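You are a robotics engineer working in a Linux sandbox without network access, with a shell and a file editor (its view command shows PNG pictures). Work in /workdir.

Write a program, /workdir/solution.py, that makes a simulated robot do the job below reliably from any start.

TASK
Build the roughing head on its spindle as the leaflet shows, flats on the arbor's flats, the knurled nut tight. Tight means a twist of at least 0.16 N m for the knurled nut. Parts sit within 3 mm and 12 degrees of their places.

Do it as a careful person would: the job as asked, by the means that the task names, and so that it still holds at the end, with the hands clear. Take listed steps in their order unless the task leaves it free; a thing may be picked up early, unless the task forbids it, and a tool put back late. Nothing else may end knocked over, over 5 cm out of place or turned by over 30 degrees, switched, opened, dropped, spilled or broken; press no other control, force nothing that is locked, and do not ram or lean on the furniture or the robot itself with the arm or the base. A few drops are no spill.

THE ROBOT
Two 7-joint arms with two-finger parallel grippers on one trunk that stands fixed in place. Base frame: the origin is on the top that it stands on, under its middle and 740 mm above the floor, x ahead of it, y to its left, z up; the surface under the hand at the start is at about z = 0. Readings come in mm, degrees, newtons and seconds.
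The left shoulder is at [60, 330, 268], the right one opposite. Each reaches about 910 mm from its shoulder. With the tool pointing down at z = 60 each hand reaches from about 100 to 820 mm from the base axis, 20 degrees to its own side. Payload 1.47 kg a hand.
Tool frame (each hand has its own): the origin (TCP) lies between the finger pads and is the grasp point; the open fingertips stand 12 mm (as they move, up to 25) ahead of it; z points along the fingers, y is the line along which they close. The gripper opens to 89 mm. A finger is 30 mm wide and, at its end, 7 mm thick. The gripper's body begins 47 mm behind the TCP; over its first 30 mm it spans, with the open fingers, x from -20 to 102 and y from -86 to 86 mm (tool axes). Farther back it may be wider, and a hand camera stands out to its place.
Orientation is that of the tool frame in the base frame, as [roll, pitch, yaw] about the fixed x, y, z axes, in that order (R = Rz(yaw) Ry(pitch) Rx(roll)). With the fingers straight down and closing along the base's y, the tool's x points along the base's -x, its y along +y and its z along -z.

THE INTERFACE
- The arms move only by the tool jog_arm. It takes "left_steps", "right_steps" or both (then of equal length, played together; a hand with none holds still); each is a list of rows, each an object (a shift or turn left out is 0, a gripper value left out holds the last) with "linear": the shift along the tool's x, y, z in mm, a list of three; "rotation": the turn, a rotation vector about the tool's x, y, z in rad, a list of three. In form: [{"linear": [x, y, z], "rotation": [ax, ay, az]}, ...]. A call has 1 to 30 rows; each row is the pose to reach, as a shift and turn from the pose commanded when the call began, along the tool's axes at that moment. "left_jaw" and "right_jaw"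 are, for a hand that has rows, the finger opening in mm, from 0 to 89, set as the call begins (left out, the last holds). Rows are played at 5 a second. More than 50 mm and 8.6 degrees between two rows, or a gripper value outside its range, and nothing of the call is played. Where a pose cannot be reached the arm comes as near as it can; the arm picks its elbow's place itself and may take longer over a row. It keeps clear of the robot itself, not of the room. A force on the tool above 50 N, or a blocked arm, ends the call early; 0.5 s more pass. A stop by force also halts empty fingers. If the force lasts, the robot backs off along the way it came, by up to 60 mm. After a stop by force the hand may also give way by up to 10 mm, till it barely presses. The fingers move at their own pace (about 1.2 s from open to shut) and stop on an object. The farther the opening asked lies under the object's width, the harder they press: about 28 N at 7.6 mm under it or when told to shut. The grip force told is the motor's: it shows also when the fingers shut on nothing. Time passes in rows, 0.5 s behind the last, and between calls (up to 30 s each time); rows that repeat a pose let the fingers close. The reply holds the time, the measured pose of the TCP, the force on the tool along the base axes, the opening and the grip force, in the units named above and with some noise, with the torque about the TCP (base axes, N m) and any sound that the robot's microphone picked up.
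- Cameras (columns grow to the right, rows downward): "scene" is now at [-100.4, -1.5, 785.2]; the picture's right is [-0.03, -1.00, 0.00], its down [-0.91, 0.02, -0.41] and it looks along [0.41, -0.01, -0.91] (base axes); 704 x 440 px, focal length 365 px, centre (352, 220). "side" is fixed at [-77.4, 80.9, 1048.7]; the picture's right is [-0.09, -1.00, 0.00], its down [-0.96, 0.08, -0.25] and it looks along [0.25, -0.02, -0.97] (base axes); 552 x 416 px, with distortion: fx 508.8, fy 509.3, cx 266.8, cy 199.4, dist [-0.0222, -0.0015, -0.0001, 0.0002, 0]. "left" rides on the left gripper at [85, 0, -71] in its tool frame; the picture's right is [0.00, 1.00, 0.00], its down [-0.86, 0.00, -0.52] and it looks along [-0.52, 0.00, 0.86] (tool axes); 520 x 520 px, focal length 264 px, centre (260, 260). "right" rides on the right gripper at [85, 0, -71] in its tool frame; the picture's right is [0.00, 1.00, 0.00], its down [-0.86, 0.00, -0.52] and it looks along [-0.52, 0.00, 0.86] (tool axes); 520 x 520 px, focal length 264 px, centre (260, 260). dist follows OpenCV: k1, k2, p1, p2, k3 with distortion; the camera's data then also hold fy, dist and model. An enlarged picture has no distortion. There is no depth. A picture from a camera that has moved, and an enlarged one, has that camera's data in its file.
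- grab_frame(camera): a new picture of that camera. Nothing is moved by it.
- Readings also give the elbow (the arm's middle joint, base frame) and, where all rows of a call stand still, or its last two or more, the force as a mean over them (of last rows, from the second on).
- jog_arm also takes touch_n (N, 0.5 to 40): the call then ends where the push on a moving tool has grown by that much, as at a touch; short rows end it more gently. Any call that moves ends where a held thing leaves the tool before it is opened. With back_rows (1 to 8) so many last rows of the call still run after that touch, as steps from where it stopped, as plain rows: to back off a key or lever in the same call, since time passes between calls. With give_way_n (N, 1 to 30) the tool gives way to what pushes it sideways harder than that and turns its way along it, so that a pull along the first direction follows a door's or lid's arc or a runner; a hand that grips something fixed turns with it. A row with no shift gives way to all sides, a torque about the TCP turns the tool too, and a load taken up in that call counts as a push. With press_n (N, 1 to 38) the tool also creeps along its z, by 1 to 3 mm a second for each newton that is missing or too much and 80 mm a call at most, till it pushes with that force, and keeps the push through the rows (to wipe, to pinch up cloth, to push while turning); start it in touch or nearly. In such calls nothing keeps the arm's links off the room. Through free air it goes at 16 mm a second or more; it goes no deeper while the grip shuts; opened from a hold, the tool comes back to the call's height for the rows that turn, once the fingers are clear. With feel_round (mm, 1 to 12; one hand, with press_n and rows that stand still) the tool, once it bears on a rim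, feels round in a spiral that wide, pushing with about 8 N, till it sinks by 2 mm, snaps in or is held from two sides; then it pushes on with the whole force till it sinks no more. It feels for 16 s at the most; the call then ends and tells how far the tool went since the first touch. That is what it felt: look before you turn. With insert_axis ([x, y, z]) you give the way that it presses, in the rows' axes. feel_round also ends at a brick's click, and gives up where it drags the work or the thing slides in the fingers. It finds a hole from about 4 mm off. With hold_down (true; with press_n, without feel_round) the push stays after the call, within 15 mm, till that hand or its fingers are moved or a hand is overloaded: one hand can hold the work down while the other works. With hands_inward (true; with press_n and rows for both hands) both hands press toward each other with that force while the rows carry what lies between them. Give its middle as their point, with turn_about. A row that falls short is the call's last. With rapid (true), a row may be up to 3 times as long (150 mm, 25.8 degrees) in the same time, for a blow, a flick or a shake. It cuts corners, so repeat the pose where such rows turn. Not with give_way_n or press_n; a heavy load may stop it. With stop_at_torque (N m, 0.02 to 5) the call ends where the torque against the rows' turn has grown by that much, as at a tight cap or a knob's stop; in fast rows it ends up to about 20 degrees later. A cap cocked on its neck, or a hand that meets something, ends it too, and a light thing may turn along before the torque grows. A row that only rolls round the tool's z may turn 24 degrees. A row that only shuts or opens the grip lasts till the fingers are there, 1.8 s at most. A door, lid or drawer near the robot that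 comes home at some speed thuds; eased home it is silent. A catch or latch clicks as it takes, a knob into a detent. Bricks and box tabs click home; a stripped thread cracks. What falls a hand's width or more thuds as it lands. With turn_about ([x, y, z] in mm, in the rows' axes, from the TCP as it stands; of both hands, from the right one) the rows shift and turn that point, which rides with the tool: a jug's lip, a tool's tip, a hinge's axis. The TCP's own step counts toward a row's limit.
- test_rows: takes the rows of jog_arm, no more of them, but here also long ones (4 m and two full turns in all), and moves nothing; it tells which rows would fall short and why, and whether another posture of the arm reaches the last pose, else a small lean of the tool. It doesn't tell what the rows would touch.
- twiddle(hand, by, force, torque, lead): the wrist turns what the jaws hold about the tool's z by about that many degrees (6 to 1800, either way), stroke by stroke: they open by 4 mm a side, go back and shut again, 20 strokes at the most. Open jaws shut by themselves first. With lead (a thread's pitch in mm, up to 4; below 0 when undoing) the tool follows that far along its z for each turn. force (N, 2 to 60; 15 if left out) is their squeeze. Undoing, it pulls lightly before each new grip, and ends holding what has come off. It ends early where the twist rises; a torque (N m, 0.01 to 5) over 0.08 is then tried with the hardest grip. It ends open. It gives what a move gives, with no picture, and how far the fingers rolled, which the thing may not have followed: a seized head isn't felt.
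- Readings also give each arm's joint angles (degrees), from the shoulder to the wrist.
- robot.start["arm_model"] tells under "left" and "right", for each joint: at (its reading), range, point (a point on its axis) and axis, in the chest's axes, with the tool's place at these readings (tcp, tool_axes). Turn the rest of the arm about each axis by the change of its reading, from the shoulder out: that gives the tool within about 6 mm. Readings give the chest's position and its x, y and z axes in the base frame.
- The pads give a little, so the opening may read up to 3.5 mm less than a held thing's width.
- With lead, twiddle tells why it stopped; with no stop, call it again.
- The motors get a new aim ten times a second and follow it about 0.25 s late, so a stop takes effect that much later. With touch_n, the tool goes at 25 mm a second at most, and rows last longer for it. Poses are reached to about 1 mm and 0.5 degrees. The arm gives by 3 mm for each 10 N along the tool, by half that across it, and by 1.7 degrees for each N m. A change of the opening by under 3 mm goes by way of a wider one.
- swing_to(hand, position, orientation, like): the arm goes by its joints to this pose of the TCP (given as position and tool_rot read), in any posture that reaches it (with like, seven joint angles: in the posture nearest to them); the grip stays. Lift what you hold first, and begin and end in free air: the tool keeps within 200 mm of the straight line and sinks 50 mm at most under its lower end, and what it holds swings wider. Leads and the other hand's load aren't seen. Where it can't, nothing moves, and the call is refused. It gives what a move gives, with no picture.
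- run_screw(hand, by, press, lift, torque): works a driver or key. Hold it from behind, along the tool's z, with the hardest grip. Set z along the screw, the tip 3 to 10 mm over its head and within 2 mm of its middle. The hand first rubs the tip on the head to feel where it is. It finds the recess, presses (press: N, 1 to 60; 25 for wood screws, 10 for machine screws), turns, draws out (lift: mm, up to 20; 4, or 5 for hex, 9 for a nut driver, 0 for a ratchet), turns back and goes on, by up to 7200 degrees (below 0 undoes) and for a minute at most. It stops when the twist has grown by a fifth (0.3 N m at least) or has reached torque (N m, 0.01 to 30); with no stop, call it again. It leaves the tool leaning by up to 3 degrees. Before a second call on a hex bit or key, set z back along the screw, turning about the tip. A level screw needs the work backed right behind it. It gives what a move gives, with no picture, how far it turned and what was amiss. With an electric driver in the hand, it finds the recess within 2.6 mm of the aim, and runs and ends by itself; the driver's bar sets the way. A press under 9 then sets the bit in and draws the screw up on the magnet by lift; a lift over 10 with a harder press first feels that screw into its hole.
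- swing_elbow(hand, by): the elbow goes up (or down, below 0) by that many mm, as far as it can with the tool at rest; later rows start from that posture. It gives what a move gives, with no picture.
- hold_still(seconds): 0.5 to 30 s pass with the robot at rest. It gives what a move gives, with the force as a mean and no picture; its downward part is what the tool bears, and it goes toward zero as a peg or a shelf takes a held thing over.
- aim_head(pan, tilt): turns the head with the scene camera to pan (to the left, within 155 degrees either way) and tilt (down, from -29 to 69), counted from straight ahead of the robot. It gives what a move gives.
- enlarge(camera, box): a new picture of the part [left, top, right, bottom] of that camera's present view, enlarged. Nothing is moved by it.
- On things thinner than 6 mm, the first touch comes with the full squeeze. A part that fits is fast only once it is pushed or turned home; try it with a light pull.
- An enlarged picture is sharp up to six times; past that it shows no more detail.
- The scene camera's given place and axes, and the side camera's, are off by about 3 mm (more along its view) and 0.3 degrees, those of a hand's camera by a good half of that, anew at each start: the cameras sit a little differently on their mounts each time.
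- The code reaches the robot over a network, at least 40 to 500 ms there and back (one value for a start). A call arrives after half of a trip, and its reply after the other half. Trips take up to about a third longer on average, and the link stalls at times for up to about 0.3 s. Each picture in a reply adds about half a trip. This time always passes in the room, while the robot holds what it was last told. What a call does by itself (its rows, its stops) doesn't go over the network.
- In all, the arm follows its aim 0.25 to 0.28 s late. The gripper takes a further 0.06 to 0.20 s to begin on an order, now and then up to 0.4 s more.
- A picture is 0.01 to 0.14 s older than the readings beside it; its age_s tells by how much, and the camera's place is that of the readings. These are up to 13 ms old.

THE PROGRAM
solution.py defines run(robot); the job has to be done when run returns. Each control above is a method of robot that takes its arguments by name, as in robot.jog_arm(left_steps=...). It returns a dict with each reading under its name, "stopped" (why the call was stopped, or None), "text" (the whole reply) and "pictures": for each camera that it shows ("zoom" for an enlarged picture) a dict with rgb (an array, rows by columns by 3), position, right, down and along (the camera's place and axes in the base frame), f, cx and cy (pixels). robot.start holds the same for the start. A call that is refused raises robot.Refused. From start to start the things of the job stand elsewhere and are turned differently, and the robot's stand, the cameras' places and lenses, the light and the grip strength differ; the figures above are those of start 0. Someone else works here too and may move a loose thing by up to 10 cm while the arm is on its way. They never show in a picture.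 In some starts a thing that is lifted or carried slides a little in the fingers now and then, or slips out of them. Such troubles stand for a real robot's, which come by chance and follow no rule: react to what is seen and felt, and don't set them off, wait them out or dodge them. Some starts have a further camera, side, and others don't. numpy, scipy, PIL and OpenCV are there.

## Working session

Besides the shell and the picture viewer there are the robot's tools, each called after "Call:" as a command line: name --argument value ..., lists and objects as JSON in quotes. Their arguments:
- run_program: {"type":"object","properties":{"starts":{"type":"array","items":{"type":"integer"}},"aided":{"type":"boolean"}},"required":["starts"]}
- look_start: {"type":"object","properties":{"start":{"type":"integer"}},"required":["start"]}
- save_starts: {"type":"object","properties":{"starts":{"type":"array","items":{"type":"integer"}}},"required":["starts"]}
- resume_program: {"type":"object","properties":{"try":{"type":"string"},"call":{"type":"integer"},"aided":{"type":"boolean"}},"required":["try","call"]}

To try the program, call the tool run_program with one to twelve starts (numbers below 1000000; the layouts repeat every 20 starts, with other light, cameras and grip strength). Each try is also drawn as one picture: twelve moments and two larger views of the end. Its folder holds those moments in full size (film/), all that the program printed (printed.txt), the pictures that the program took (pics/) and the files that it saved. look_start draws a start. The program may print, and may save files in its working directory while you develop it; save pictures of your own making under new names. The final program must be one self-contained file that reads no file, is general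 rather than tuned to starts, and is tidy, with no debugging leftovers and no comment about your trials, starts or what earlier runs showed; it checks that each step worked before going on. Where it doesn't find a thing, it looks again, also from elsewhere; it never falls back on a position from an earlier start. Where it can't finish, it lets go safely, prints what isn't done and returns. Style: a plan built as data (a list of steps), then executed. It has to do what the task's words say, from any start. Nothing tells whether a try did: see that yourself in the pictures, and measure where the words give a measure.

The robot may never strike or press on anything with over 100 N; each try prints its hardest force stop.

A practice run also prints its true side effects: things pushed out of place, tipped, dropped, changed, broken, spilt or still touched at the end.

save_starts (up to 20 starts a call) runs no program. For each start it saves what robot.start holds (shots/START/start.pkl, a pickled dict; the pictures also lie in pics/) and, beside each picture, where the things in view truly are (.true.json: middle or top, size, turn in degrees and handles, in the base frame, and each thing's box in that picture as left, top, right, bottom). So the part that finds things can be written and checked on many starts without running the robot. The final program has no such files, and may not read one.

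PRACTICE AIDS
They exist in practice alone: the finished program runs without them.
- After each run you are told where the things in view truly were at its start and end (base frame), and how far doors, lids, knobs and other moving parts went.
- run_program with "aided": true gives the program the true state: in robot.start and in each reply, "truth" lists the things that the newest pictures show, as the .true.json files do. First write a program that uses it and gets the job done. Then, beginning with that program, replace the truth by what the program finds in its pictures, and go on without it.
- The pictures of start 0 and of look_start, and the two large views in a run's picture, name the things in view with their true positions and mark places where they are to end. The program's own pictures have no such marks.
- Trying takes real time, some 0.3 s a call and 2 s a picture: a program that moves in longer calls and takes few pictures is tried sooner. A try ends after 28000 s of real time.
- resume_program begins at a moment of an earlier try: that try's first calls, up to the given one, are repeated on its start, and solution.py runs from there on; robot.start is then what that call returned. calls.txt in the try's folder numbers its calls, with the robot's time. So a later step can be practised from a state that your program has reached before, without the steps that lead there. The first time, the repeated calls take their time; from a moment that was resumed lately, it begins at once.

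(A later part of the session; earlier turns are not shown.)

```bash
cd /workdir; ls; wc -l src/*.py devhook.py; cat build.sh; cat src/00_head.py src/10_view.py
```

```text
base.py
build.sh
dev.py
devhook.py
fit0.py
kin.py
ld.py
pics
runs
sheet.py
shots
showT.py
solution.py
src
start0
t.py
t2.py
t3.py
t4.py
t5.py
t6.py
t7.py
v
   96 src/00_head.py
  102 src/10_view.py
   57 src/12_parts.py
   78 src/14_edges.py
  103 src/16_fit.py
   93 src/20_room.py
  136 src/30_arm.py
  405 src/40_job.py
   15 src/50_run.py
   66 devhook.py
 1151 total
#!/bin/bash
cd /workdir
if [ "$1" = final ]; then cat src/*.py | grep -v '# DEV$' > solution.py; else cat src/*.py devhook.py > solution.py; fi
python -c "import ast;ast.parse(open('solution.py').read())" && wc -l solution.py
"""Builds the roughing head on its spindle: two flanges, two wire wheels and the knurled nut.

Lengths are in mm, angles in degrees, and places in the base frame unless a name says otherwise.
"""
from dataclasses import dataclass

import cv2
import numpy as np
from scipy.optimize import least_squares
from scipy.spatial.transform import Rotation


# ------------------------------------------------------------------ the job

@dataclass(frozen=True)
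class Part:
    name: str
    radius: float
    height: float
    face: float     # radius of the flat top face
    seat: float     # height of its underside in the finished head
    tint: tuple     # its blueness and redness against the table
    keyed: bool = True      # its bore has the two flats


BACK_FLANGE = Part("back flange", 22.0, 11.0, 21.55, 70.0, (0.74, -0.40))
STEEL_WHEEL = Part("steel wire wheel", 29.0, 13.0, 17.5, 81.0, (0.15, -0.04))
BRASS_WHEEL = Part("brass wire wheel", 29.0, 13.0, 17.5, 94.0, (-0.90, 0.21))
FRONT_FLANGE = Part("front flange", 18.0, 11.0, 17.55, 107.0, (-0.46, 0.89))
NUT = Part("knurled nut", 15.0, 16.0, 14.8, 118.0, (0.06, 0.0), keyed=False)
PARTS = (BACK_FLANGE, STEEL_WHEEL, BRASS_WHEEL, FRONT_FLANGE, NUT)


# ------------------------------------------------------------------ geometry

UP = np.array([0.0, 0.0, 1.0])


def wrap(angle, period=360.0):
    return (angle + period / 2) % period - period / 2


def heading(angle):
    a = np.radians(angle)
    return np.stack([np.cos(a), np.sin(a), 0 * a], -1)


def bearing(vector):
    return np.degrees(np.arctan2(vector[1], vector[0]))


def turn(rotvec):
    return Rotation.from_rotvec(rotvec, degrees=True).as_matrix()


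def at_height(point, z):
    return np.array([point[0], point[1], z], float)


def apart(a, b):
    """Distance on the table."""
    return float(np.hypot(a[0] - b[0], a[1] - b[1]))


@dataclass
class Frame:
    origin: np.ndarray
    axes: np.ndarray

    @staticmethod
    def level(point, yaw):
        return Frame(np.array(point, float), turn(UP * yaw))

    @property
    def yaw(self):
        return bearing(self.axes[:, 0])

    def outer(self, points):
        return self.origin + np.asarray(points, float) @ self.axes.T

    def inner(self, points):
        return (np.asarray(points, float) - self.origin) @ self.axes

    def __matmul__(self, other):
        return Frame(self.outer(other.origin), self.axes @ other.axes)

    def inverse(self):
        return Frame(-self.origin @ self.axes, self.axes.T)

    def shifted(self, by):
        return Frame(self.origin + by, self.axes)

    def nudged(self, change):
        """This frame after a shift (three values) and a turn (three more) along its own axes."""
        return self @ Frame(np.asarray(change[:3], float), turn(change[3:6]))


# ------------------------------------------------------------------ pictures

class View:
    """A picture with the camera that took it."""

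    def __init__(self, picture, mount=np.zeros(6)):
        self.rgb = np.asarray(picture["rgb"], np.uint8)
        self.f, self.centre = picture["f"], np.array([picture["cx"], picture["cy"]]) - 0.5
        axes = np.column_stack([picture["right"], picture["down"], picture["along"]])
        self.told = Frame(np.array(picture["position"], float), Rotation.from_matrix(axes).as_matrix())
        self.camera = self.told.nudged(mount)
        self.smooth = cv2.GaussianBlur(self.rgb.astype(np.float32), (0, 0), 0.7)
        self.log = np.log(self.smooth + 8.0)

    def pixels(self, points, camera=None):
        local = (camera or self.camera).inner(points)
        return self.centre + self.f * local[..., :2] / np.maximum(local[..., 2:], 1e-3)

    def shows(self, pixels, margin=1.0):
        size = np.array(self.rgb.shape[1::-1]) - 1 - margin
        return np.all((pixels >= margin) & (pixels <= size), -1)

    def colours(self, points):
        """Log colours at a 2-D array of points, and which of them lie in the picture."""
        pixels = np.clip(self.pixels(points), -9.0, 9999.0).astype(np.float32)
        return cv2.remap(self.log, pixels, None, cv2.INTER_LINEAR, borderMode=cv2.BORDER_REPLICATE), self.shows(pixels)


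def table_grid(xs, ys, z):
    x, y = np.meshgrid(xs, ys, indexing="ij")
    return np.stack([x, y, np.full_like(x, z)], -1)


# Patterns are lists of (x, y, z, r, g, b): a spot in the thing's own frame and its rough colour.
PAPER, INK, NAVY, METAL = (200, 200, 200), (70, 70, 72), (32, 33, 52), (150, 148, 148)
BOARD_LEAN, BOARD_HALF_WIDTH, BOARD_TOP, BOARD_DEPTH = 28.0, 210.0, 265.0, 193.0


def on_board(across, up, colour):
    lean = np.radians(BOARD_LEAN)
    return (up * np.sin(lean), -across, up * np.cos(lean), *colour)


LEAFLET_PATTERN = np.array(
    [on_board(*spot) for spot in (
        (-150, 190, (50, 50, 60)), (-64, 210, (35, 60, 110)), (-38, 210, (35, 60, 110)), (49, 231, INK),
        (149, 231, (150, 105, 40)), (-150, 80, (135, 40, 40)), (-150, 25, (165, 145, 95)), (-50, 81, (110, 110, 108)),
        (-50, 35, (180, 115, 115)), (50, 57, (50, 50, 60)), (50, 100, (115, 70, 40)), (115, 70, (115, 110, 105)),
        (187, 70, (115, 110, 105)), (150, 54, (150, 105, 45)), (150, 86, (150, 105, 45)), (-114, 131, (135, 40, 40)))]
    + [on_board(across, up, PAPER) for across in (-190, -108, -88, -8, 14, 90) for up in (95, 235)]
    + [on_board(across, up, PAPER) for across, up in (
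        (-150, 125), (-60, 120), (-100, 40), (-5, 25), (90, 20), (150, 20), (150, 118), (-195, 50), (110, 235), (190, 235))])

SPINDLE_PATTERN = np.array(
    [(x, y, 35, *NAVY) for x in (-28, 28) for y in (-24, -12, 12, 24)]
    + [(x, y, 35, *NAVY) for x in (-18, 18) for y in (-25, 25)]
    + [(*(18 * heading(a)[:2]), 60, *METAL) for a in range(0, 360, 45)]
    + [(x, y, 6, *METAL) for x in (-52, -44, 44, 52) for y in (-18, 0, 18)]
    + [(x, y, 6, *METAL) for x in (-30, -10, 10, 30) for y in (-40, 40)], float)


def find_pattern(views, pattern, xs, ys, yaws, count=1):
    """The places where a pattern fits best, as (score, frame); each view adds its correlation."""
    step = xs[1] - xs[0]
    pad = int(np.hypot(pattern[:, 0], pattern[:, 1]).max() / step) + 2
    wide = [np.arange(-pad, len(axis) + pad) * step + axis[0] for axis in (xs, ys)]
    wanted = np.log(pattern[:, 3:] + 8.0)
    wanted = (wanted - wanted.mean(0)).astype(np.float32)
    scores = np.zeros((len(yaws), len(xs), len(ys)), np.float32)
    for view in views:
        layers = {z: view.colours(table_grid(*wide, z)) for z in set(pattern[:, 2])}
        for score, yaw in zip(scores, yaws):
            total = squares = product = seen = 0
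            cells = np.rint(pattern[:, :3] @ turn(UP * yaw).T / step).astype(int) + pad
            for (i, j, _), z, colour in zip(cells, pattern[:, 2], wanted):
                window = np.s_[i:i + len(xs), j:j + len(ys)]
                found = layers[z][0][window]
                total, squares, product = total + found, squares + found * found, product + found * colour
                seen = seen + layers[z][1][window]
            spread = (squares - total * total / len(pattern)).sum(-1) + 0.1 * len(pattern)
            match = product.sum(-1) / np.sqrt(spread * (wanted ** 2).sum())
            score += np.where(seen > 0.7 * len(pattern), np.maximum(match, 0) ** 3, 0)
    best = []
    for _ in range(count):
        k, i, j = np.unravel_index(scores.argmax(), scores.shape)
        best.append((float(scores[k, i, j]), Frame.level([xs[i], ys[j], 0], yaws[k])))
        scores[:, max(i - 10, 0):i + 11, max(j - 10, 0):j + 11] = 0
    return best


def find_leaflet(views):
    """The middle of the leaflet's foot, with x pointing into the board."""
    return find_pattern(views, LEAFLET_PATTERN, np.arange(250, 720, 6.0), np.arange(-450, 450, 6.0),
                        np.arange(-78, 79, 3.0))[0]


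def find_spindles(views):
    """Likely places of the spindle, with x along its plate and so along the arbor's flats."""
    return find_pattern(views, SPINDLE_PATTERN, np.arange(100, 600, 4.0), np.arange(-500, 500, 4.0),
                        np.arange(0, 180, 10.0), count=3)
```

```bash
cd /workdir; cat src/12_parts.py src/14_edges.py src/16_fit.py
```

```text
SIGHT_STEP, SIGHT_HEIGHT = 2.0, 11.0


def ring(layer, radius, count=12):
    """The layer as seen from each cell at `count` points on a circle round it."""
    reach = int(radius / SIGHT_STEP) + 1
    wide = cv2.copyMakeBorder(layer, reach, reach, reach, reach, cv2.BORDER_REPLICATE)
    cells = np.rint(heading(np.arange(count) * 360 / count)[:, :2] * radius / SIGHT_STEP).astype(int) + reach
    return np.array([wide[i:i + layer.shape[0], j:j + layer.shape[1]] for i, j in cells])


def table_contrast(view, xs, ys):
    """How the picture, laid on the table, differs from the table round about: lightness, blueness, redness."""
    colours, seen = view.colours(table_grid(xs, ys, SIGHT_HEIGHT))
    small = np.clip((colours[::3, ::3] - 2.0) * 70, 0, 255).astype(np.uint8)
    table = cv2.resize(cv2.medianBlur(np.ascontiguousarray(small), 25), colours.shape[1::-1]) / np.float32(70) + 2.0
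    r, g, b = np.moveaxis(colours - table, -1, 0)
    return (r + g + b) / 3, b - (r + g) / 2, r - g, seen


def likeness(part, light, blue, red):
    """For each cell, from 0 to 1: how much it looks like the middle of this part."""
    def quantile(layer, radius, rank):
        return np.sort(ring(layer, radius), 0)[rank]

    off_tint = np.hypot(blue - part.tint[0], red - part.tint[1]) / (0.1 + 0.3 * np.hypot(*part.tint))
    coloured = np.exp(-quantile(off_tint, 0.65 * part.radius, 8) ** 2)
    not_table = np.hypot(np.hypot(blue, red) * 3, light)
    bore = quantile(light, 10, 2) - cv2.erode(cv2.blur(light, (2, 2)), np.ones((2, 2)))
    if part.keyed:
        body = np.clip(quantile(not_table, 0.8 * part.radius, 1) / 0.55, 0, 1) ** 2
        bore = np.clip(0.3 + bore / 0.5, 0, 1)
        around = quantile(not_table, part.radius + 14, 6)
    else:
        body = np.clip(quantile(not_table, 11, 4) / 0.25, 0.3, 1)
        bore = np.clip(bore / 0.7, 0, 1)
        around = quantile(not_table, part.radius + 10, 7)
    return coloured * body * bore * np.exp(-(around / 0.4) ** 2)


def sight_parts(views, parts, ruled_out, area=(-120, 700, -700, 700)):
    """For each part its likeliest place on the table, as (score, place)."""
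    xs, ys = np.arange(*area[:2], SIGHT_STEP), np.arange(*area[2:], SIGHT_STEP)
    grid = table_grid(xs, ys, 0.0)
    scores = {part: 0 for part in parts}
    for view in views:
        *contrast, seen = table_contrast(view, xs, ys)
        for part in parts:
            score = likeness(part, *contrast) * seen
            scores[part] = scores[part] + cv2.dilate(score, np.ones((3, 3))) + 0.1 * score
    found = {}
    for part, score in scores.items():
        score = cv2.blur(score, (3, 3)) * ~ruled_out(part, grid)
        cell = np.unravel_index(score.argmax(), score.shape)
        found[part] = (float(score[cell]), grid[cell])
    return found


# ------------------------------------------------------------------ fitting outlines to pictures
# An outline is an array (n, 2, 3): points on a thing's edges, each with a second one just along the edge.

def arc(radius, z, count, start=0.0, end=360.0, centre=(0.0, 0.0)):
    angles = start + (np.arange(count) + 0.5) * (end - start) / count
    return at_height(centre, z) + radius * heading(angles[:, None] + [0.0, 0.2])


def line(start, end, count):
    shares = (np.arange(count)[:, None] + [0.5, 0.51]) / count
    return np.array(start) + shares[..., None] * np.subtract(end, start)


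def edge_normals(pixels):
    along = pixels[..., 1, :] - pixels[..., 0, :]
    return along[..., ::-1] * [1, -1] / (np.linalg.norm(along, axis=-1, keepdims=True) + 1e-9)


def nearest_edges(view, pixels, reach):
    """Across each outline point: the picture's edge, its normal, and whether there is one."""
    normals = edge_normals(pixels)
    offsets = np.arange(-reach - 1.0, reach + 1.01, 0.5)
    across = pixels[:, :1] + offsets[:, None] * normals[:, None]
    along = normals[:, None, ::-1] * [1, -1]
    profile = sum(cv2.remap(view.smooth, (across + k * along).astype(np.float32), None, cv2.INTER_CUBIC)
                  for k in (-2, -1, 0, 1, 2)) / 5
    slope = np.linalg.norm(profile[:, 2:] - profile[:, :-2], axis=-1)
    peaks = (slope[:, 1:-1] >= slope[:, :-2]) & (slope[:, 1:-1] >= slope[:, 2:])
    merit = np.sqrt(slope[:, 1:-1]) * peaks * np.exp(-(offsets[2:-2] / reach) ** 2)
    best, rows = merit.argmax(1) + 1, np.arange(len(pixels))
    before, top, after = (slope[rows, best + k] for k in (-1, 0, 1))
    offset = offsets[best + 1] + 0.25 * np.clip((after - before) / (2 * top - before - after + 1e-6), -1, 1)
    found = (merit.max(1) > 1.5) & view.shows(pixels[:, 0], reach + 3)
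    return pixels[:, 0] + offset[:, None] * normals, normals, found


def edge_support(view, outlines, shifts, grain):
    """For each of the outlines, moved by each of the shifts: from 0 to 1, how well it lies along edges."""
    blur = 0.6 * grain * view.f / np.linalg.norm(outlines[0][0, 0] - view.camera.origin)
    soft = cv2.GaussianBlur(view.log, (0, 0), max(blur, 0.8))
    dx, dy = (cv2.Sobel(soft, cv2.CV_32F, *way) * max(blur, 0.8) / 8 for way in ((1, 0), (0, 1)))
    slope = np.sqrt((dx * dx + dy * dy).sum(-1))
    doubled = np.dstack([(dx * dx - dy * dy).sum(-1), (2 * dx * dy).sum(-1)]) / (slope * (slope + 0.05) + 1e-9)[..., None]
    support = []
    for outline in outlines:
        nx, ny = edge_normals(view.pixels(outline)).T
        pixels = np.clip(view.pixels(outline[:, 0] + shifts[:, None]), -9.0, 9999.0).astype(np.float32)
        found = cv2.remap(doubled.astype(np.float32), pixels, None, cv2.INTER_LINEAR)
        support.append(np.maximum(found[..., 0] * (nx * nx - ny * ny) + found[..., 1] * 2 * nx * ny, 0).mean(1))
    return np.array(support)


def level_shifts(reach, step, heights=(0.0,)):
    span = np.arange(-reach, reach + step / 2, step)
    return np.stack(np.meshgrid(span, span, heights), -1).reshape(-1, 3)


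def fit_outlines(views, project, guess, spread, reaches):
    """Adjusts the values so that the outlines, as project(values) draws them in each view, lie on edges.

    Returns the values and, for each view, which outline points met an edge."""
    values = guess = np.array(guess, float)
    for reach in reaches:
        edges = [nearest_edges(view, pixels, reach) for view, pixels in zip(views, project(values))]

        def gaps(trial):
            return [((pixels[:, 0] - edge) * normals).sum(-1)
                    for pixels, (edge, normals, _) in zip(project(trial), edges)]

        def misfit(trial):
            gap = np.concatenate([gap[found] for gap, (_, _, found) in zip(gaps(trial), edges)])
            soft = max(0.6, reach / 6)
            return np.r_[np.sign(gap) * soft * np.sqrt(np.log1p((gap / soft) ** 2)), (trial - guess) / spread]

        values = least_squares(misfit, values, x_scale=spread, max_nfev=15).x
    return values, [found & (np.abs(gap) < 1.5) for gap, (_, _, found) in zip(gaps(values), edges)]


# ------------------------------------------------------------------ measuring a part
# A part's frame lies in the middle of its top face, with x along the flats of its bore.

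BORE_RADIUS, BORE_FLAT, NUT_BORE = 6.55, 5.1, 4.3


def bore_outline(part):
    if not part.keyed:
        return arc(NUT_BORE, 0, 32)
    corner = np.degrees(np.arcsin(BORE_FLAT / BORE_RADIUS)) - 5
    x = np.sqrt(BORE_RADIUS ** 2 - BORE_FLAT ** 2) - 0.5
    return np.concatenate([arc(BORE_RADIUS, 0, 8, end - corner, end + corner) for end in (0, 180)]
                          + [line((-x, y, 0), (x, y, 0), 8) for y in (-BORE_FLAT, BORE_FLAT)])


def along_flats(view, frame):
    """The frame turned so that the bore's flats, averaged along its x, come out sharpest."""
    across = np.arange(-0.8, 0.81, 0.05)
    strips = table_grid(np.arange(-3.4, 3.41, 0.1), np.r_[across - BORE_FLAT, across + BORE_FLAT], 0.0)
    turned = [frame @ Frame.level([0, 0, 0], yaw) for yaw in np.arange(-9, 9.1, 0.25)]
    profiles = np.array([view.colours(trial.outer(strips))[0].mean(0) for trial in turned])
    sharpness = (np.diff(profiles.reshape(len(turned), 2, -1, 3), axis=2) ** 2).sum((2, 3))
    return turned[np.sqrt(sharpness).sum(1).argmax()]


def fit_part(view, part, about, reach, heights=(0.0,)):
    """The part's frame, looked for within `reach` of a frame and at these heights over it, or None."""
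    face, bore = arc(part.face, 0, 48), bore_outline(part)
    shifts = level_shifts(reach, 0.7, heights) @ about.axes.T
    rims = edge_support(view, [about.outer(face)], shifts, 0.7)[0]
    likely = np.argsort(-rims)[:300]
    yaws = np.arange(0, 180, 7.5) if part.keyed else [0.0]
    turned = [about @ Frame.level([0, 0, 0], yaw) for yaw in yaws]
    support = rims[likely] + edge_support(view, [frame.outer(bore) for frame in turned], shifts[likely], 0.7)
    k, n = np.unravel_index(support.argmax(), support.shape)
    rough, outline = turned[k].shifted(shifts[likely[n]]), np.concatenate([face, bore])
    grain = view.f / np.linalg.norm(rough.origin - view.camera.origin)
    change, (met,) = fit_outlines([view], lambda change: [view.pixels(rough.nudged(change).outer(outline))], np.zeros(6),
                                  np.array([2, 2, 3, 3, 3, 8]),
                                  [max(3.0, grain * mm) for mm in (1.0, 0.6, 0.35, 0.25)])
    fit_part.last = (rough.nudged(change), outline, met, support.max())  # DEV
    if met[:len(face)].mean() < 0.45 or met[len(face):].mean() < 0.55:
        return None
    return along_flats(view, rough.nudged(change)) if part.keyed else rough.nudged(change)


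# ------------------------------------------------------------------ measuring the spindle

SHOULDER, ARBOR_TIP = 117.0, 133.8      # heights where the flats end and where the thread ends


def spindle_outline(eye):
    """The spindle's edges that show from a point in its frame."""
    pieces = [arc(21.8, 56.2, 30, bearing(eye) + 100, bearing(eye) + 260), arc(11.55, 70.0, 30), arc(2.95, ARBOR_TIP, 16)]
    for side in (-1, 1):
        pieces += [line((-55, 43.9 * side, 7.8), (55, 43.9 * side, 7.8), 16),
                   line((58.95 * side, -40, 7.8), (58.95 * side, 40, 7.8), 12)]
        pieces += [arc(4.75, 9.7, 12, centre=(48.8 * side, y)) for y in (-33.85, 33.85)]
    outline = np.concatenate(pieces)
    start = outline[:, :1]
    x, y, z = np.moveaxis(start + np.linspace(0.003, 0.6, 120)[:, None] * (eye - start), -1, 0)
    hidden = (np.abs(x) < 34) & (np.abs(y) < 31) & (z < 36)
    for radius, top, above in ((21, 57, 60), (25, 60, 40), (11, 69, 69), (6.5, 132, 100)):
        hidden |= (np.hypot(x, y) < radius) & (z < top) & (start[..., 2] < above)
    return outline[~hidden.any(1)]


def fit_spindle(views, rough):
    """From views all round the bare spindle: its frame and how the camera sits on its mount, or None."""
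    outlines = [spindle_outline(rough.inner(view.told.origin)) for view in views]
    shifts, yaws = level_shifts(15, 1.0), np.arange(-12, 12.1, 1.5)
    turned = [rough @ Frame.level([0, 0, 0], yaw) for yaw in yaws]
    support = np.array([edge_support(view, [frame.outer(outline) for frame in turned], shifts, 1.0)
                        for view, outline in zip(views, outlines)])
    k = support.max(2).sum(0).argmax()
    seen = [turned[k].shifted(shift) for shift in shifts[support[:, k].argmax(1)]]
    marks = [view.pixels(frame.outer(outline[:, 0])) for view, frame, outline in zip(views, seen, outlines)]

    def project(values):
        frame = Frame.level(at_height(values, 0), values[2])
        return [view.pixels(frame.outer(outline), view.told.nudged(values[3:])) for view, outline in zip(views, outlines)]

    guess = np.r_[np.mean([frame.origin for frame in seen], 0)[:2], seen[0].yaw, np.zeros(6)]
    spread = np.array([5, 5, 3, 2, 2, 2, 0.25, 0.25, 0.25])
    guess = least_squares(lambda values: np.r_[np.concatenate([(pixels[:, 0] - mark).ravel() / 20 for pixels, mark in zip(
        project(values), marks)]), values[3:] / spread[3:]], guess, x_scale=spread).x
    values, met = fit_outlines(views, project, guess, spread, (7, 5, 4, 3, 3))
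    fit_spindle.last = (values, met, project(values))  # DEV
    if min(share.mean() for share in met) < 0.55:
        return None
    return Frame.level(at_height(values, 0), values[2]), values[3:]


def height_on_arbor(view, part, spindle):
    """How high the underside of this part is on the arbor, or None if its top face doesn't show there."""
    towards = bearing(view.camera.origin - spindle.origin)
    heights = np.arange(part.seat - 4, ARBOR_TIP + 2, 0.25)
    rim = arc(part.face, part.height, 60, towards - 155, towards + 155, spindle.origin)
    support = edge_support(view, [rim], UP * heights[:, None], 0.5)[0]
    height_on_arbor.last = heights[support.argmax()], support.max(), support[np.abs(heights - heights[support.argmax()]) > 3].max()  # DEV
    return heights[support.argmax()] if support.max() > 0.4 else None
```

```bash
cd /workdir; cat src/20_room.py src/30_arm.py
```

```text
# ------------------------------------------------------------------ the hand and what stands in its way

CARRY_HEIGHT = 185.0        # the TCP's height at which a held part clears the arbor
WRIST = 247.0               # from the TCP back to the wrist
NEAREST, FARTHEST = 220.0, 750.0        # the wrist's reach from its arm's base


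def fingertips(opening):
    """How far the fingertips stand ahead of the TCP."""
    return np.interp(opening, (30, 36, 44, 58, 70, 89), (25.1, 24.6, 23.8, 21.5, 18.6, 12.7))


def hand_points(opening):
    tip = fingertips(opening)
    fingers = [(x, side * (opening / 2 + out), tip - back) for side in (-1, 1) for x in (-15, 0, 15)
               for out, back in ((0, 0), (8, 0), (12, 25), (26, 45))]
    links = [(x, y, z) for x in (-20, 0, 20) for y in np.linspace(-86, 86, 9) for z in (-47, -77)]
    body = [(x, y, z) for x in (-40, 40) for y in np.linspace(-62, 62, 7) for z in (-77, -120)]
    camera = [(x, y, z) for x in (62, 82, 102) for y in (-21, 0, 21) for z in (-57, -78, -100)]
    wrist = [(*60 * heading(a)[:2], z) for a in range(0, 360, 45) for z in (-170, -WRIST)]
    return np.array(fingers + links + body + camera + wrist, float)


def hand_pose(point, yaw, lean=0.0):
    """The tool pointing down, its x towards `yaw`, with its top leaning that way."""
    return Frame(np.array(point, float), turn(UP * yaw) @ turn([0, lean, 0]) @ np.diag([1.0, -1.0, -1.0]))


def grasp_pose(part, top, yaw, lean=0.0):
    """The tool with its fingertips just over the underside of a part whose top face's middle is given."""
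    hand, off_middle = hand_pose([0, 0, 0], yaw, lean), 0.27 * lean
    tip_height = (1.0 if part.keyed else 3.0) + (15 - off_middle) * np.sin(np.radians(lean))
    return hand.shifted(top + UP * (tip_height - part.height) - hand.outer([off_middle, 0, fingertips(2 * part.radius)]))


def drawn_back(pose, height):
    """The pose drawn back along the fingers till the TCP is at this height."""
    return pose.shifted(pose.axes[:, 2] * (height - pose.origin[2]) / pose.axes[2, 2])


@dataclass
class Block:
    frame: Frame
    half: tuple
    rounding: float = 0.0       # of its upright edges

    @staticmethod
    def post(place, radius, top):
        return Block(Frame.level(at_height(place, 0), 0), (radius, radius, top), radius)

    def distance(self, points):
        beyond = np.abs(self.frame.inner(points)) - self.half
        flat, above = beyond[..., :2] + self.rounding, beyond[..., 2]
        aside = np.linalg.norm(np.maximum(flat, 0), axis=-1) + np.minimum(flat.max(-1), 0) - self.rounding
        return np.hypot(np.maximum(aside, 0), np.maximum(above, 0)) + np.minimum(np.maximum(aside, above), 0)


def clearance(blocks, poses, opening):
    points = np.concatenate([pose.outer(hand_points(opening)) for pose in poses])
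    return min(block.distance(points).min() for block in blocks)


def spindle_blocks(spindle, built):
    posts = [(24, 60), (13, ARBOR_TIP)] + [(part.radius + 1, part.seat + part.height) for part in built]
    return [Block(spindle, (60, 45, 11)), Block(spindle, (34, 31, 36))] + [Block.post(spindle.origin, *post) for post in posts]


def leaflet_block(leaflet):
    length = BOARD_TOP / np.cos(np.radians(BOARD_LEAN))
    return Block(leaflet.nudged([0, 0, 0, 0, BOARD_LEAN, 0]).nudged([15, 0, length / 2, 0, 0, 0]),
                 (20, BOARD_HALF_WIDTH + 10, length / 2 + 5))


def wall_block(leaflet, spindle):
    """The bench's back wall stands behind the leaflet, square to the spindle's plate."""
    yaw = leaflet.yaw + wrap(spindle.yaw - leaflet.yaw, 90)
    return Block(Frame.level(leaflet.origin + (BOARD_DEPTH - 10 + 500) * heading(yaw), yaw), (500, 2000, 2000))


def find_bins(view, height=72.0, step=5.0):
    """Blue bins on the table: the picture is blue both at their foot and at their rim."""
    xs, ys = np.arange(-150, 800, step), np.arange(-800, 800, step)
    blue = True
    for z in (5.0, height - 10):
        colours, seen = view.colours(table_grid(xs, ys, z))
        blue = blue & seen & (colours[..., 2] - colours[..., 0] > 0.65) & (colours[..., 2] - colours[..., 1] > 0.3)
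    count, labels = cv2.connectedComponents(cv2.morphologyEx(blue.astype(np.uint8), cv2.MORPH_CLOSE, np.ones((3, 3))))
    patches = [table_grid(xs, ys, 0.0)[labels == k][:, :2].astype(np.float32) for k in range(1, count)]
    boxes = [cv2.minAreaRect(patch) for patch in patches if len(patch) * step ** 2 > 3500]
    return [Block(Frame.level(at_height(middle, 0), yaw), (size[0] / 2 + 8, size[1] / 2 + 8, height))
            for middle, size, yaw in boxes]


# ------------------------------------------------------------------ an arm

class Setback(Exception):
    """Something went wrong that another try may put right."""


class Arm:
    """An arm that works with its elbow up and its wrist near the middle of its range."""

    MOST_TWIST = 150.0      # of the tool's x against the direction from the arm's base

    def __init__(self, robot, name):
        self.robot, self.name, self.reply = robot, name, robot.start
        self.side = 1 if name == "left" else -1
        self.base = at_height(np.add(robot.start["chest position"], robot.start["arm_model"][name]["point"][0]), 0)
        self.camera = View(robot.start["pictures"][name])
        self.lens = self.tool.inverse() @ self.camera.told
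        self.mount = np.zeros(6)
        self.rest = None

    def reading(self, key):
        return self.reply[f"{self.name}_{key}"]

    @property
    def tool(self):
        axes = Rotation.from_euler("xyz", self.reading("tool_rot"), degrees=True).as_matrix()
        return Frame(np.array(self.reading("position"), float), axes)

    def azimuth(self, point):
        return bearing(point - self.base)

    def twist(self, pose):
        return wrap(pose.yaw - self.azimuth(pose.origin))

    def spans(self, pose):
        return NEAREST <= apart(pose.outer([0, 0, -WRIST]), self.base) <= FARTHEST and abs(self.twist(pose)) <= self.MOST_TWIST

    def call(self, control, **arguments):
        """Works a control and tells why it stopped, if it did."""
        self.reply = getattr(self.robot, control)(**arguments)
        return self.reply["stopped"]

    def rows(self, way):
        steps = [self.tool.inverse() @ pose for pose in way]
        return {f"{self.name}_steps": [{"linear": step.origin.tolist(),
                                        "rotation": Rotation.from_matrix(step.axes).as_rotvec().tolist()} for step in steps]}

    def way(self, start, goal, stride=42.0):
        """Poses on the straight line to the goal, but round the arm's base and never through the wrist's end stop."""
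        shares = np.linspace(0, 1, 201)[:, None]

        def blend(measure):
            return (1 - shares) * measure(start) + shares * measure(goal)

        out = blend(lambda pose: pose.origin - self.base)
        nearest = min(NEAREST, apart(start.origin, self.base), apart(goal.origin, self.base))
        out[:, :2] *= np.maximum(nearest / np.hypot(out[:, :1], out[:, 1:2]), 1)
        tilts = blend(lambda pose: Rotation.from_matrix(turn(-UP * pose.yaw) @ pose.axes @ hand_pose(UP, 0).axes).as_rotvec())
        turns = Rotation.from_rotvec(UP * (bearing(out.T)[:, None] + blend(self.twist)), degrees=True) * Rotation.from_rotvec(tilts)
        effort = np.r_[0, np.cumsum(np.maximum(np.linalg.norm(np.diff(out, axis=0), axis=1) / stride,
                                               np.degrees((turns[:-1].inv() * turns[1:]).magnitude()) / 6.5) + 1e-6)]
        marks = np.searchsorted(effort, np.linspace(0, effort[-1], int(effort[-1]) + 2)[1:] - 1e-9)
        return [Frame(self.base + out[k], turns[int(k)].as_matrix() @ hand_pose(UP, 0).axes) for k in marks]

    def reaches(self, *poses):
        """Whether the arm can go through these poses in turn."""
        way = [pose for start, goal in zip((self.tool, *poses), poses) for pose in self.way(start, goal)]
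        picks = np.unique(np.linspace(0, len(way) - 1, 30).round().astype(int))
        try:
            return "fall short" not in self.robot.test_rows(**self.rows([way[k] for k in picks]))["text"]
        except self.robot.Refused:
            return False

    def follow(self, way, jaw=None, **options):
        """Goes through the poses and tells why it stopped, if it did."""
        if jaw is not None:
            options[f"{self.name}_jaw"] = float(jaw)
        for first in range(0, len(way), 24):
            rows = way[first:first + 24]
            stopped = self.call("jog_arm", **self.rows(rows), **options)
            if stopped and "left the tool" in stopped:
                raise Setback("the part slipped out of the fingers")
            if stopped:
                return stopped
            if "press_n" not in options and np.linalg.norm(self.tool.origin - rows[-1].origin) > 6:
                return "the arm fell short"
        return None

    def move(self, goal, jaw=None, stride=42.0, **options):
        stopped = self.follow(self.way(self.tool, goal, stride), jaw, **options)
        if stopped:
            raise Setback(f"the {self.name} hand didn't get to its place: {stopped}")

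    def settle(self, goal):
        """Goes to the goal and takes out what is left of the error."""
        for _ in range(3):
            if np.linalg.norm(self.tool.origin - goal.origin) > 0.6:
                self.move(goal)

    def press(self, force, seconds, **options):
        return self.follow([self.tool] * int(5 * seconds), press_n=force, **options)

    def feel_down(self, goal, force, stride):
        """Goes towards the goal till the tool meets something."""
        self.follow(self.way(self.tool, goal, stride), touch_n=force)

    def set_jaw(self, opening):
        self.follow([self.tool] * 3, opening)
        return self.reading("opening")

    def rise(self, height=CARRY_HEIGHT):
        if self.tool.origin[2] < height - 5:
            self.move(drawn_back(self.tool, height))

    def swing(self, pose):
        """Goes by the joints into the working posture, and tells whether it got there."""
        like = [-self.side * self.azimuth(pose.origin), -40, 0, 110, 0, 110, self.side * self.twist(pose)]
        angles = Rotation.from_matrix(pose.axes).as_euler("xyz", degrees=True)
        try:
            self.call("swing_to", hand=self.name, position=pose.origin.tolist(), orientation=angles.tolist(),
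                      like=[float(angle) for angle in like])
        except self.robot.Refused:
            return False
        return np.linalg.norm(self.tool.origin - pose.origin) < 10

    def look(self, point=None, radius=0.0):
        """A picture from the hand's camera: the whole one, or enlarged to this radius round a point."""
        if point is None:
            return View(self.robot.grab_frame(camera=self.name)["pictures"][self.name], self.mount)
        camera, size = (self.tool @ self.lens).nudged(self.mount), self.camera.rgb.shape[0]
        width = int(np.clip(2 * radius * self.camera.f / max(camera.inner(point)[2], 1.0), size / 6 + 1, size))
        left, top = np.clip(self.camera.pixels(point, camera) - width / 2, 0, size - width).astype(int).tolist()
        zoom = self.robot.enlarge(camera=self.name, box=[left, top, left + width, top + width])
        return View(zoom["pictures"]["zoom"], self.mount)
```

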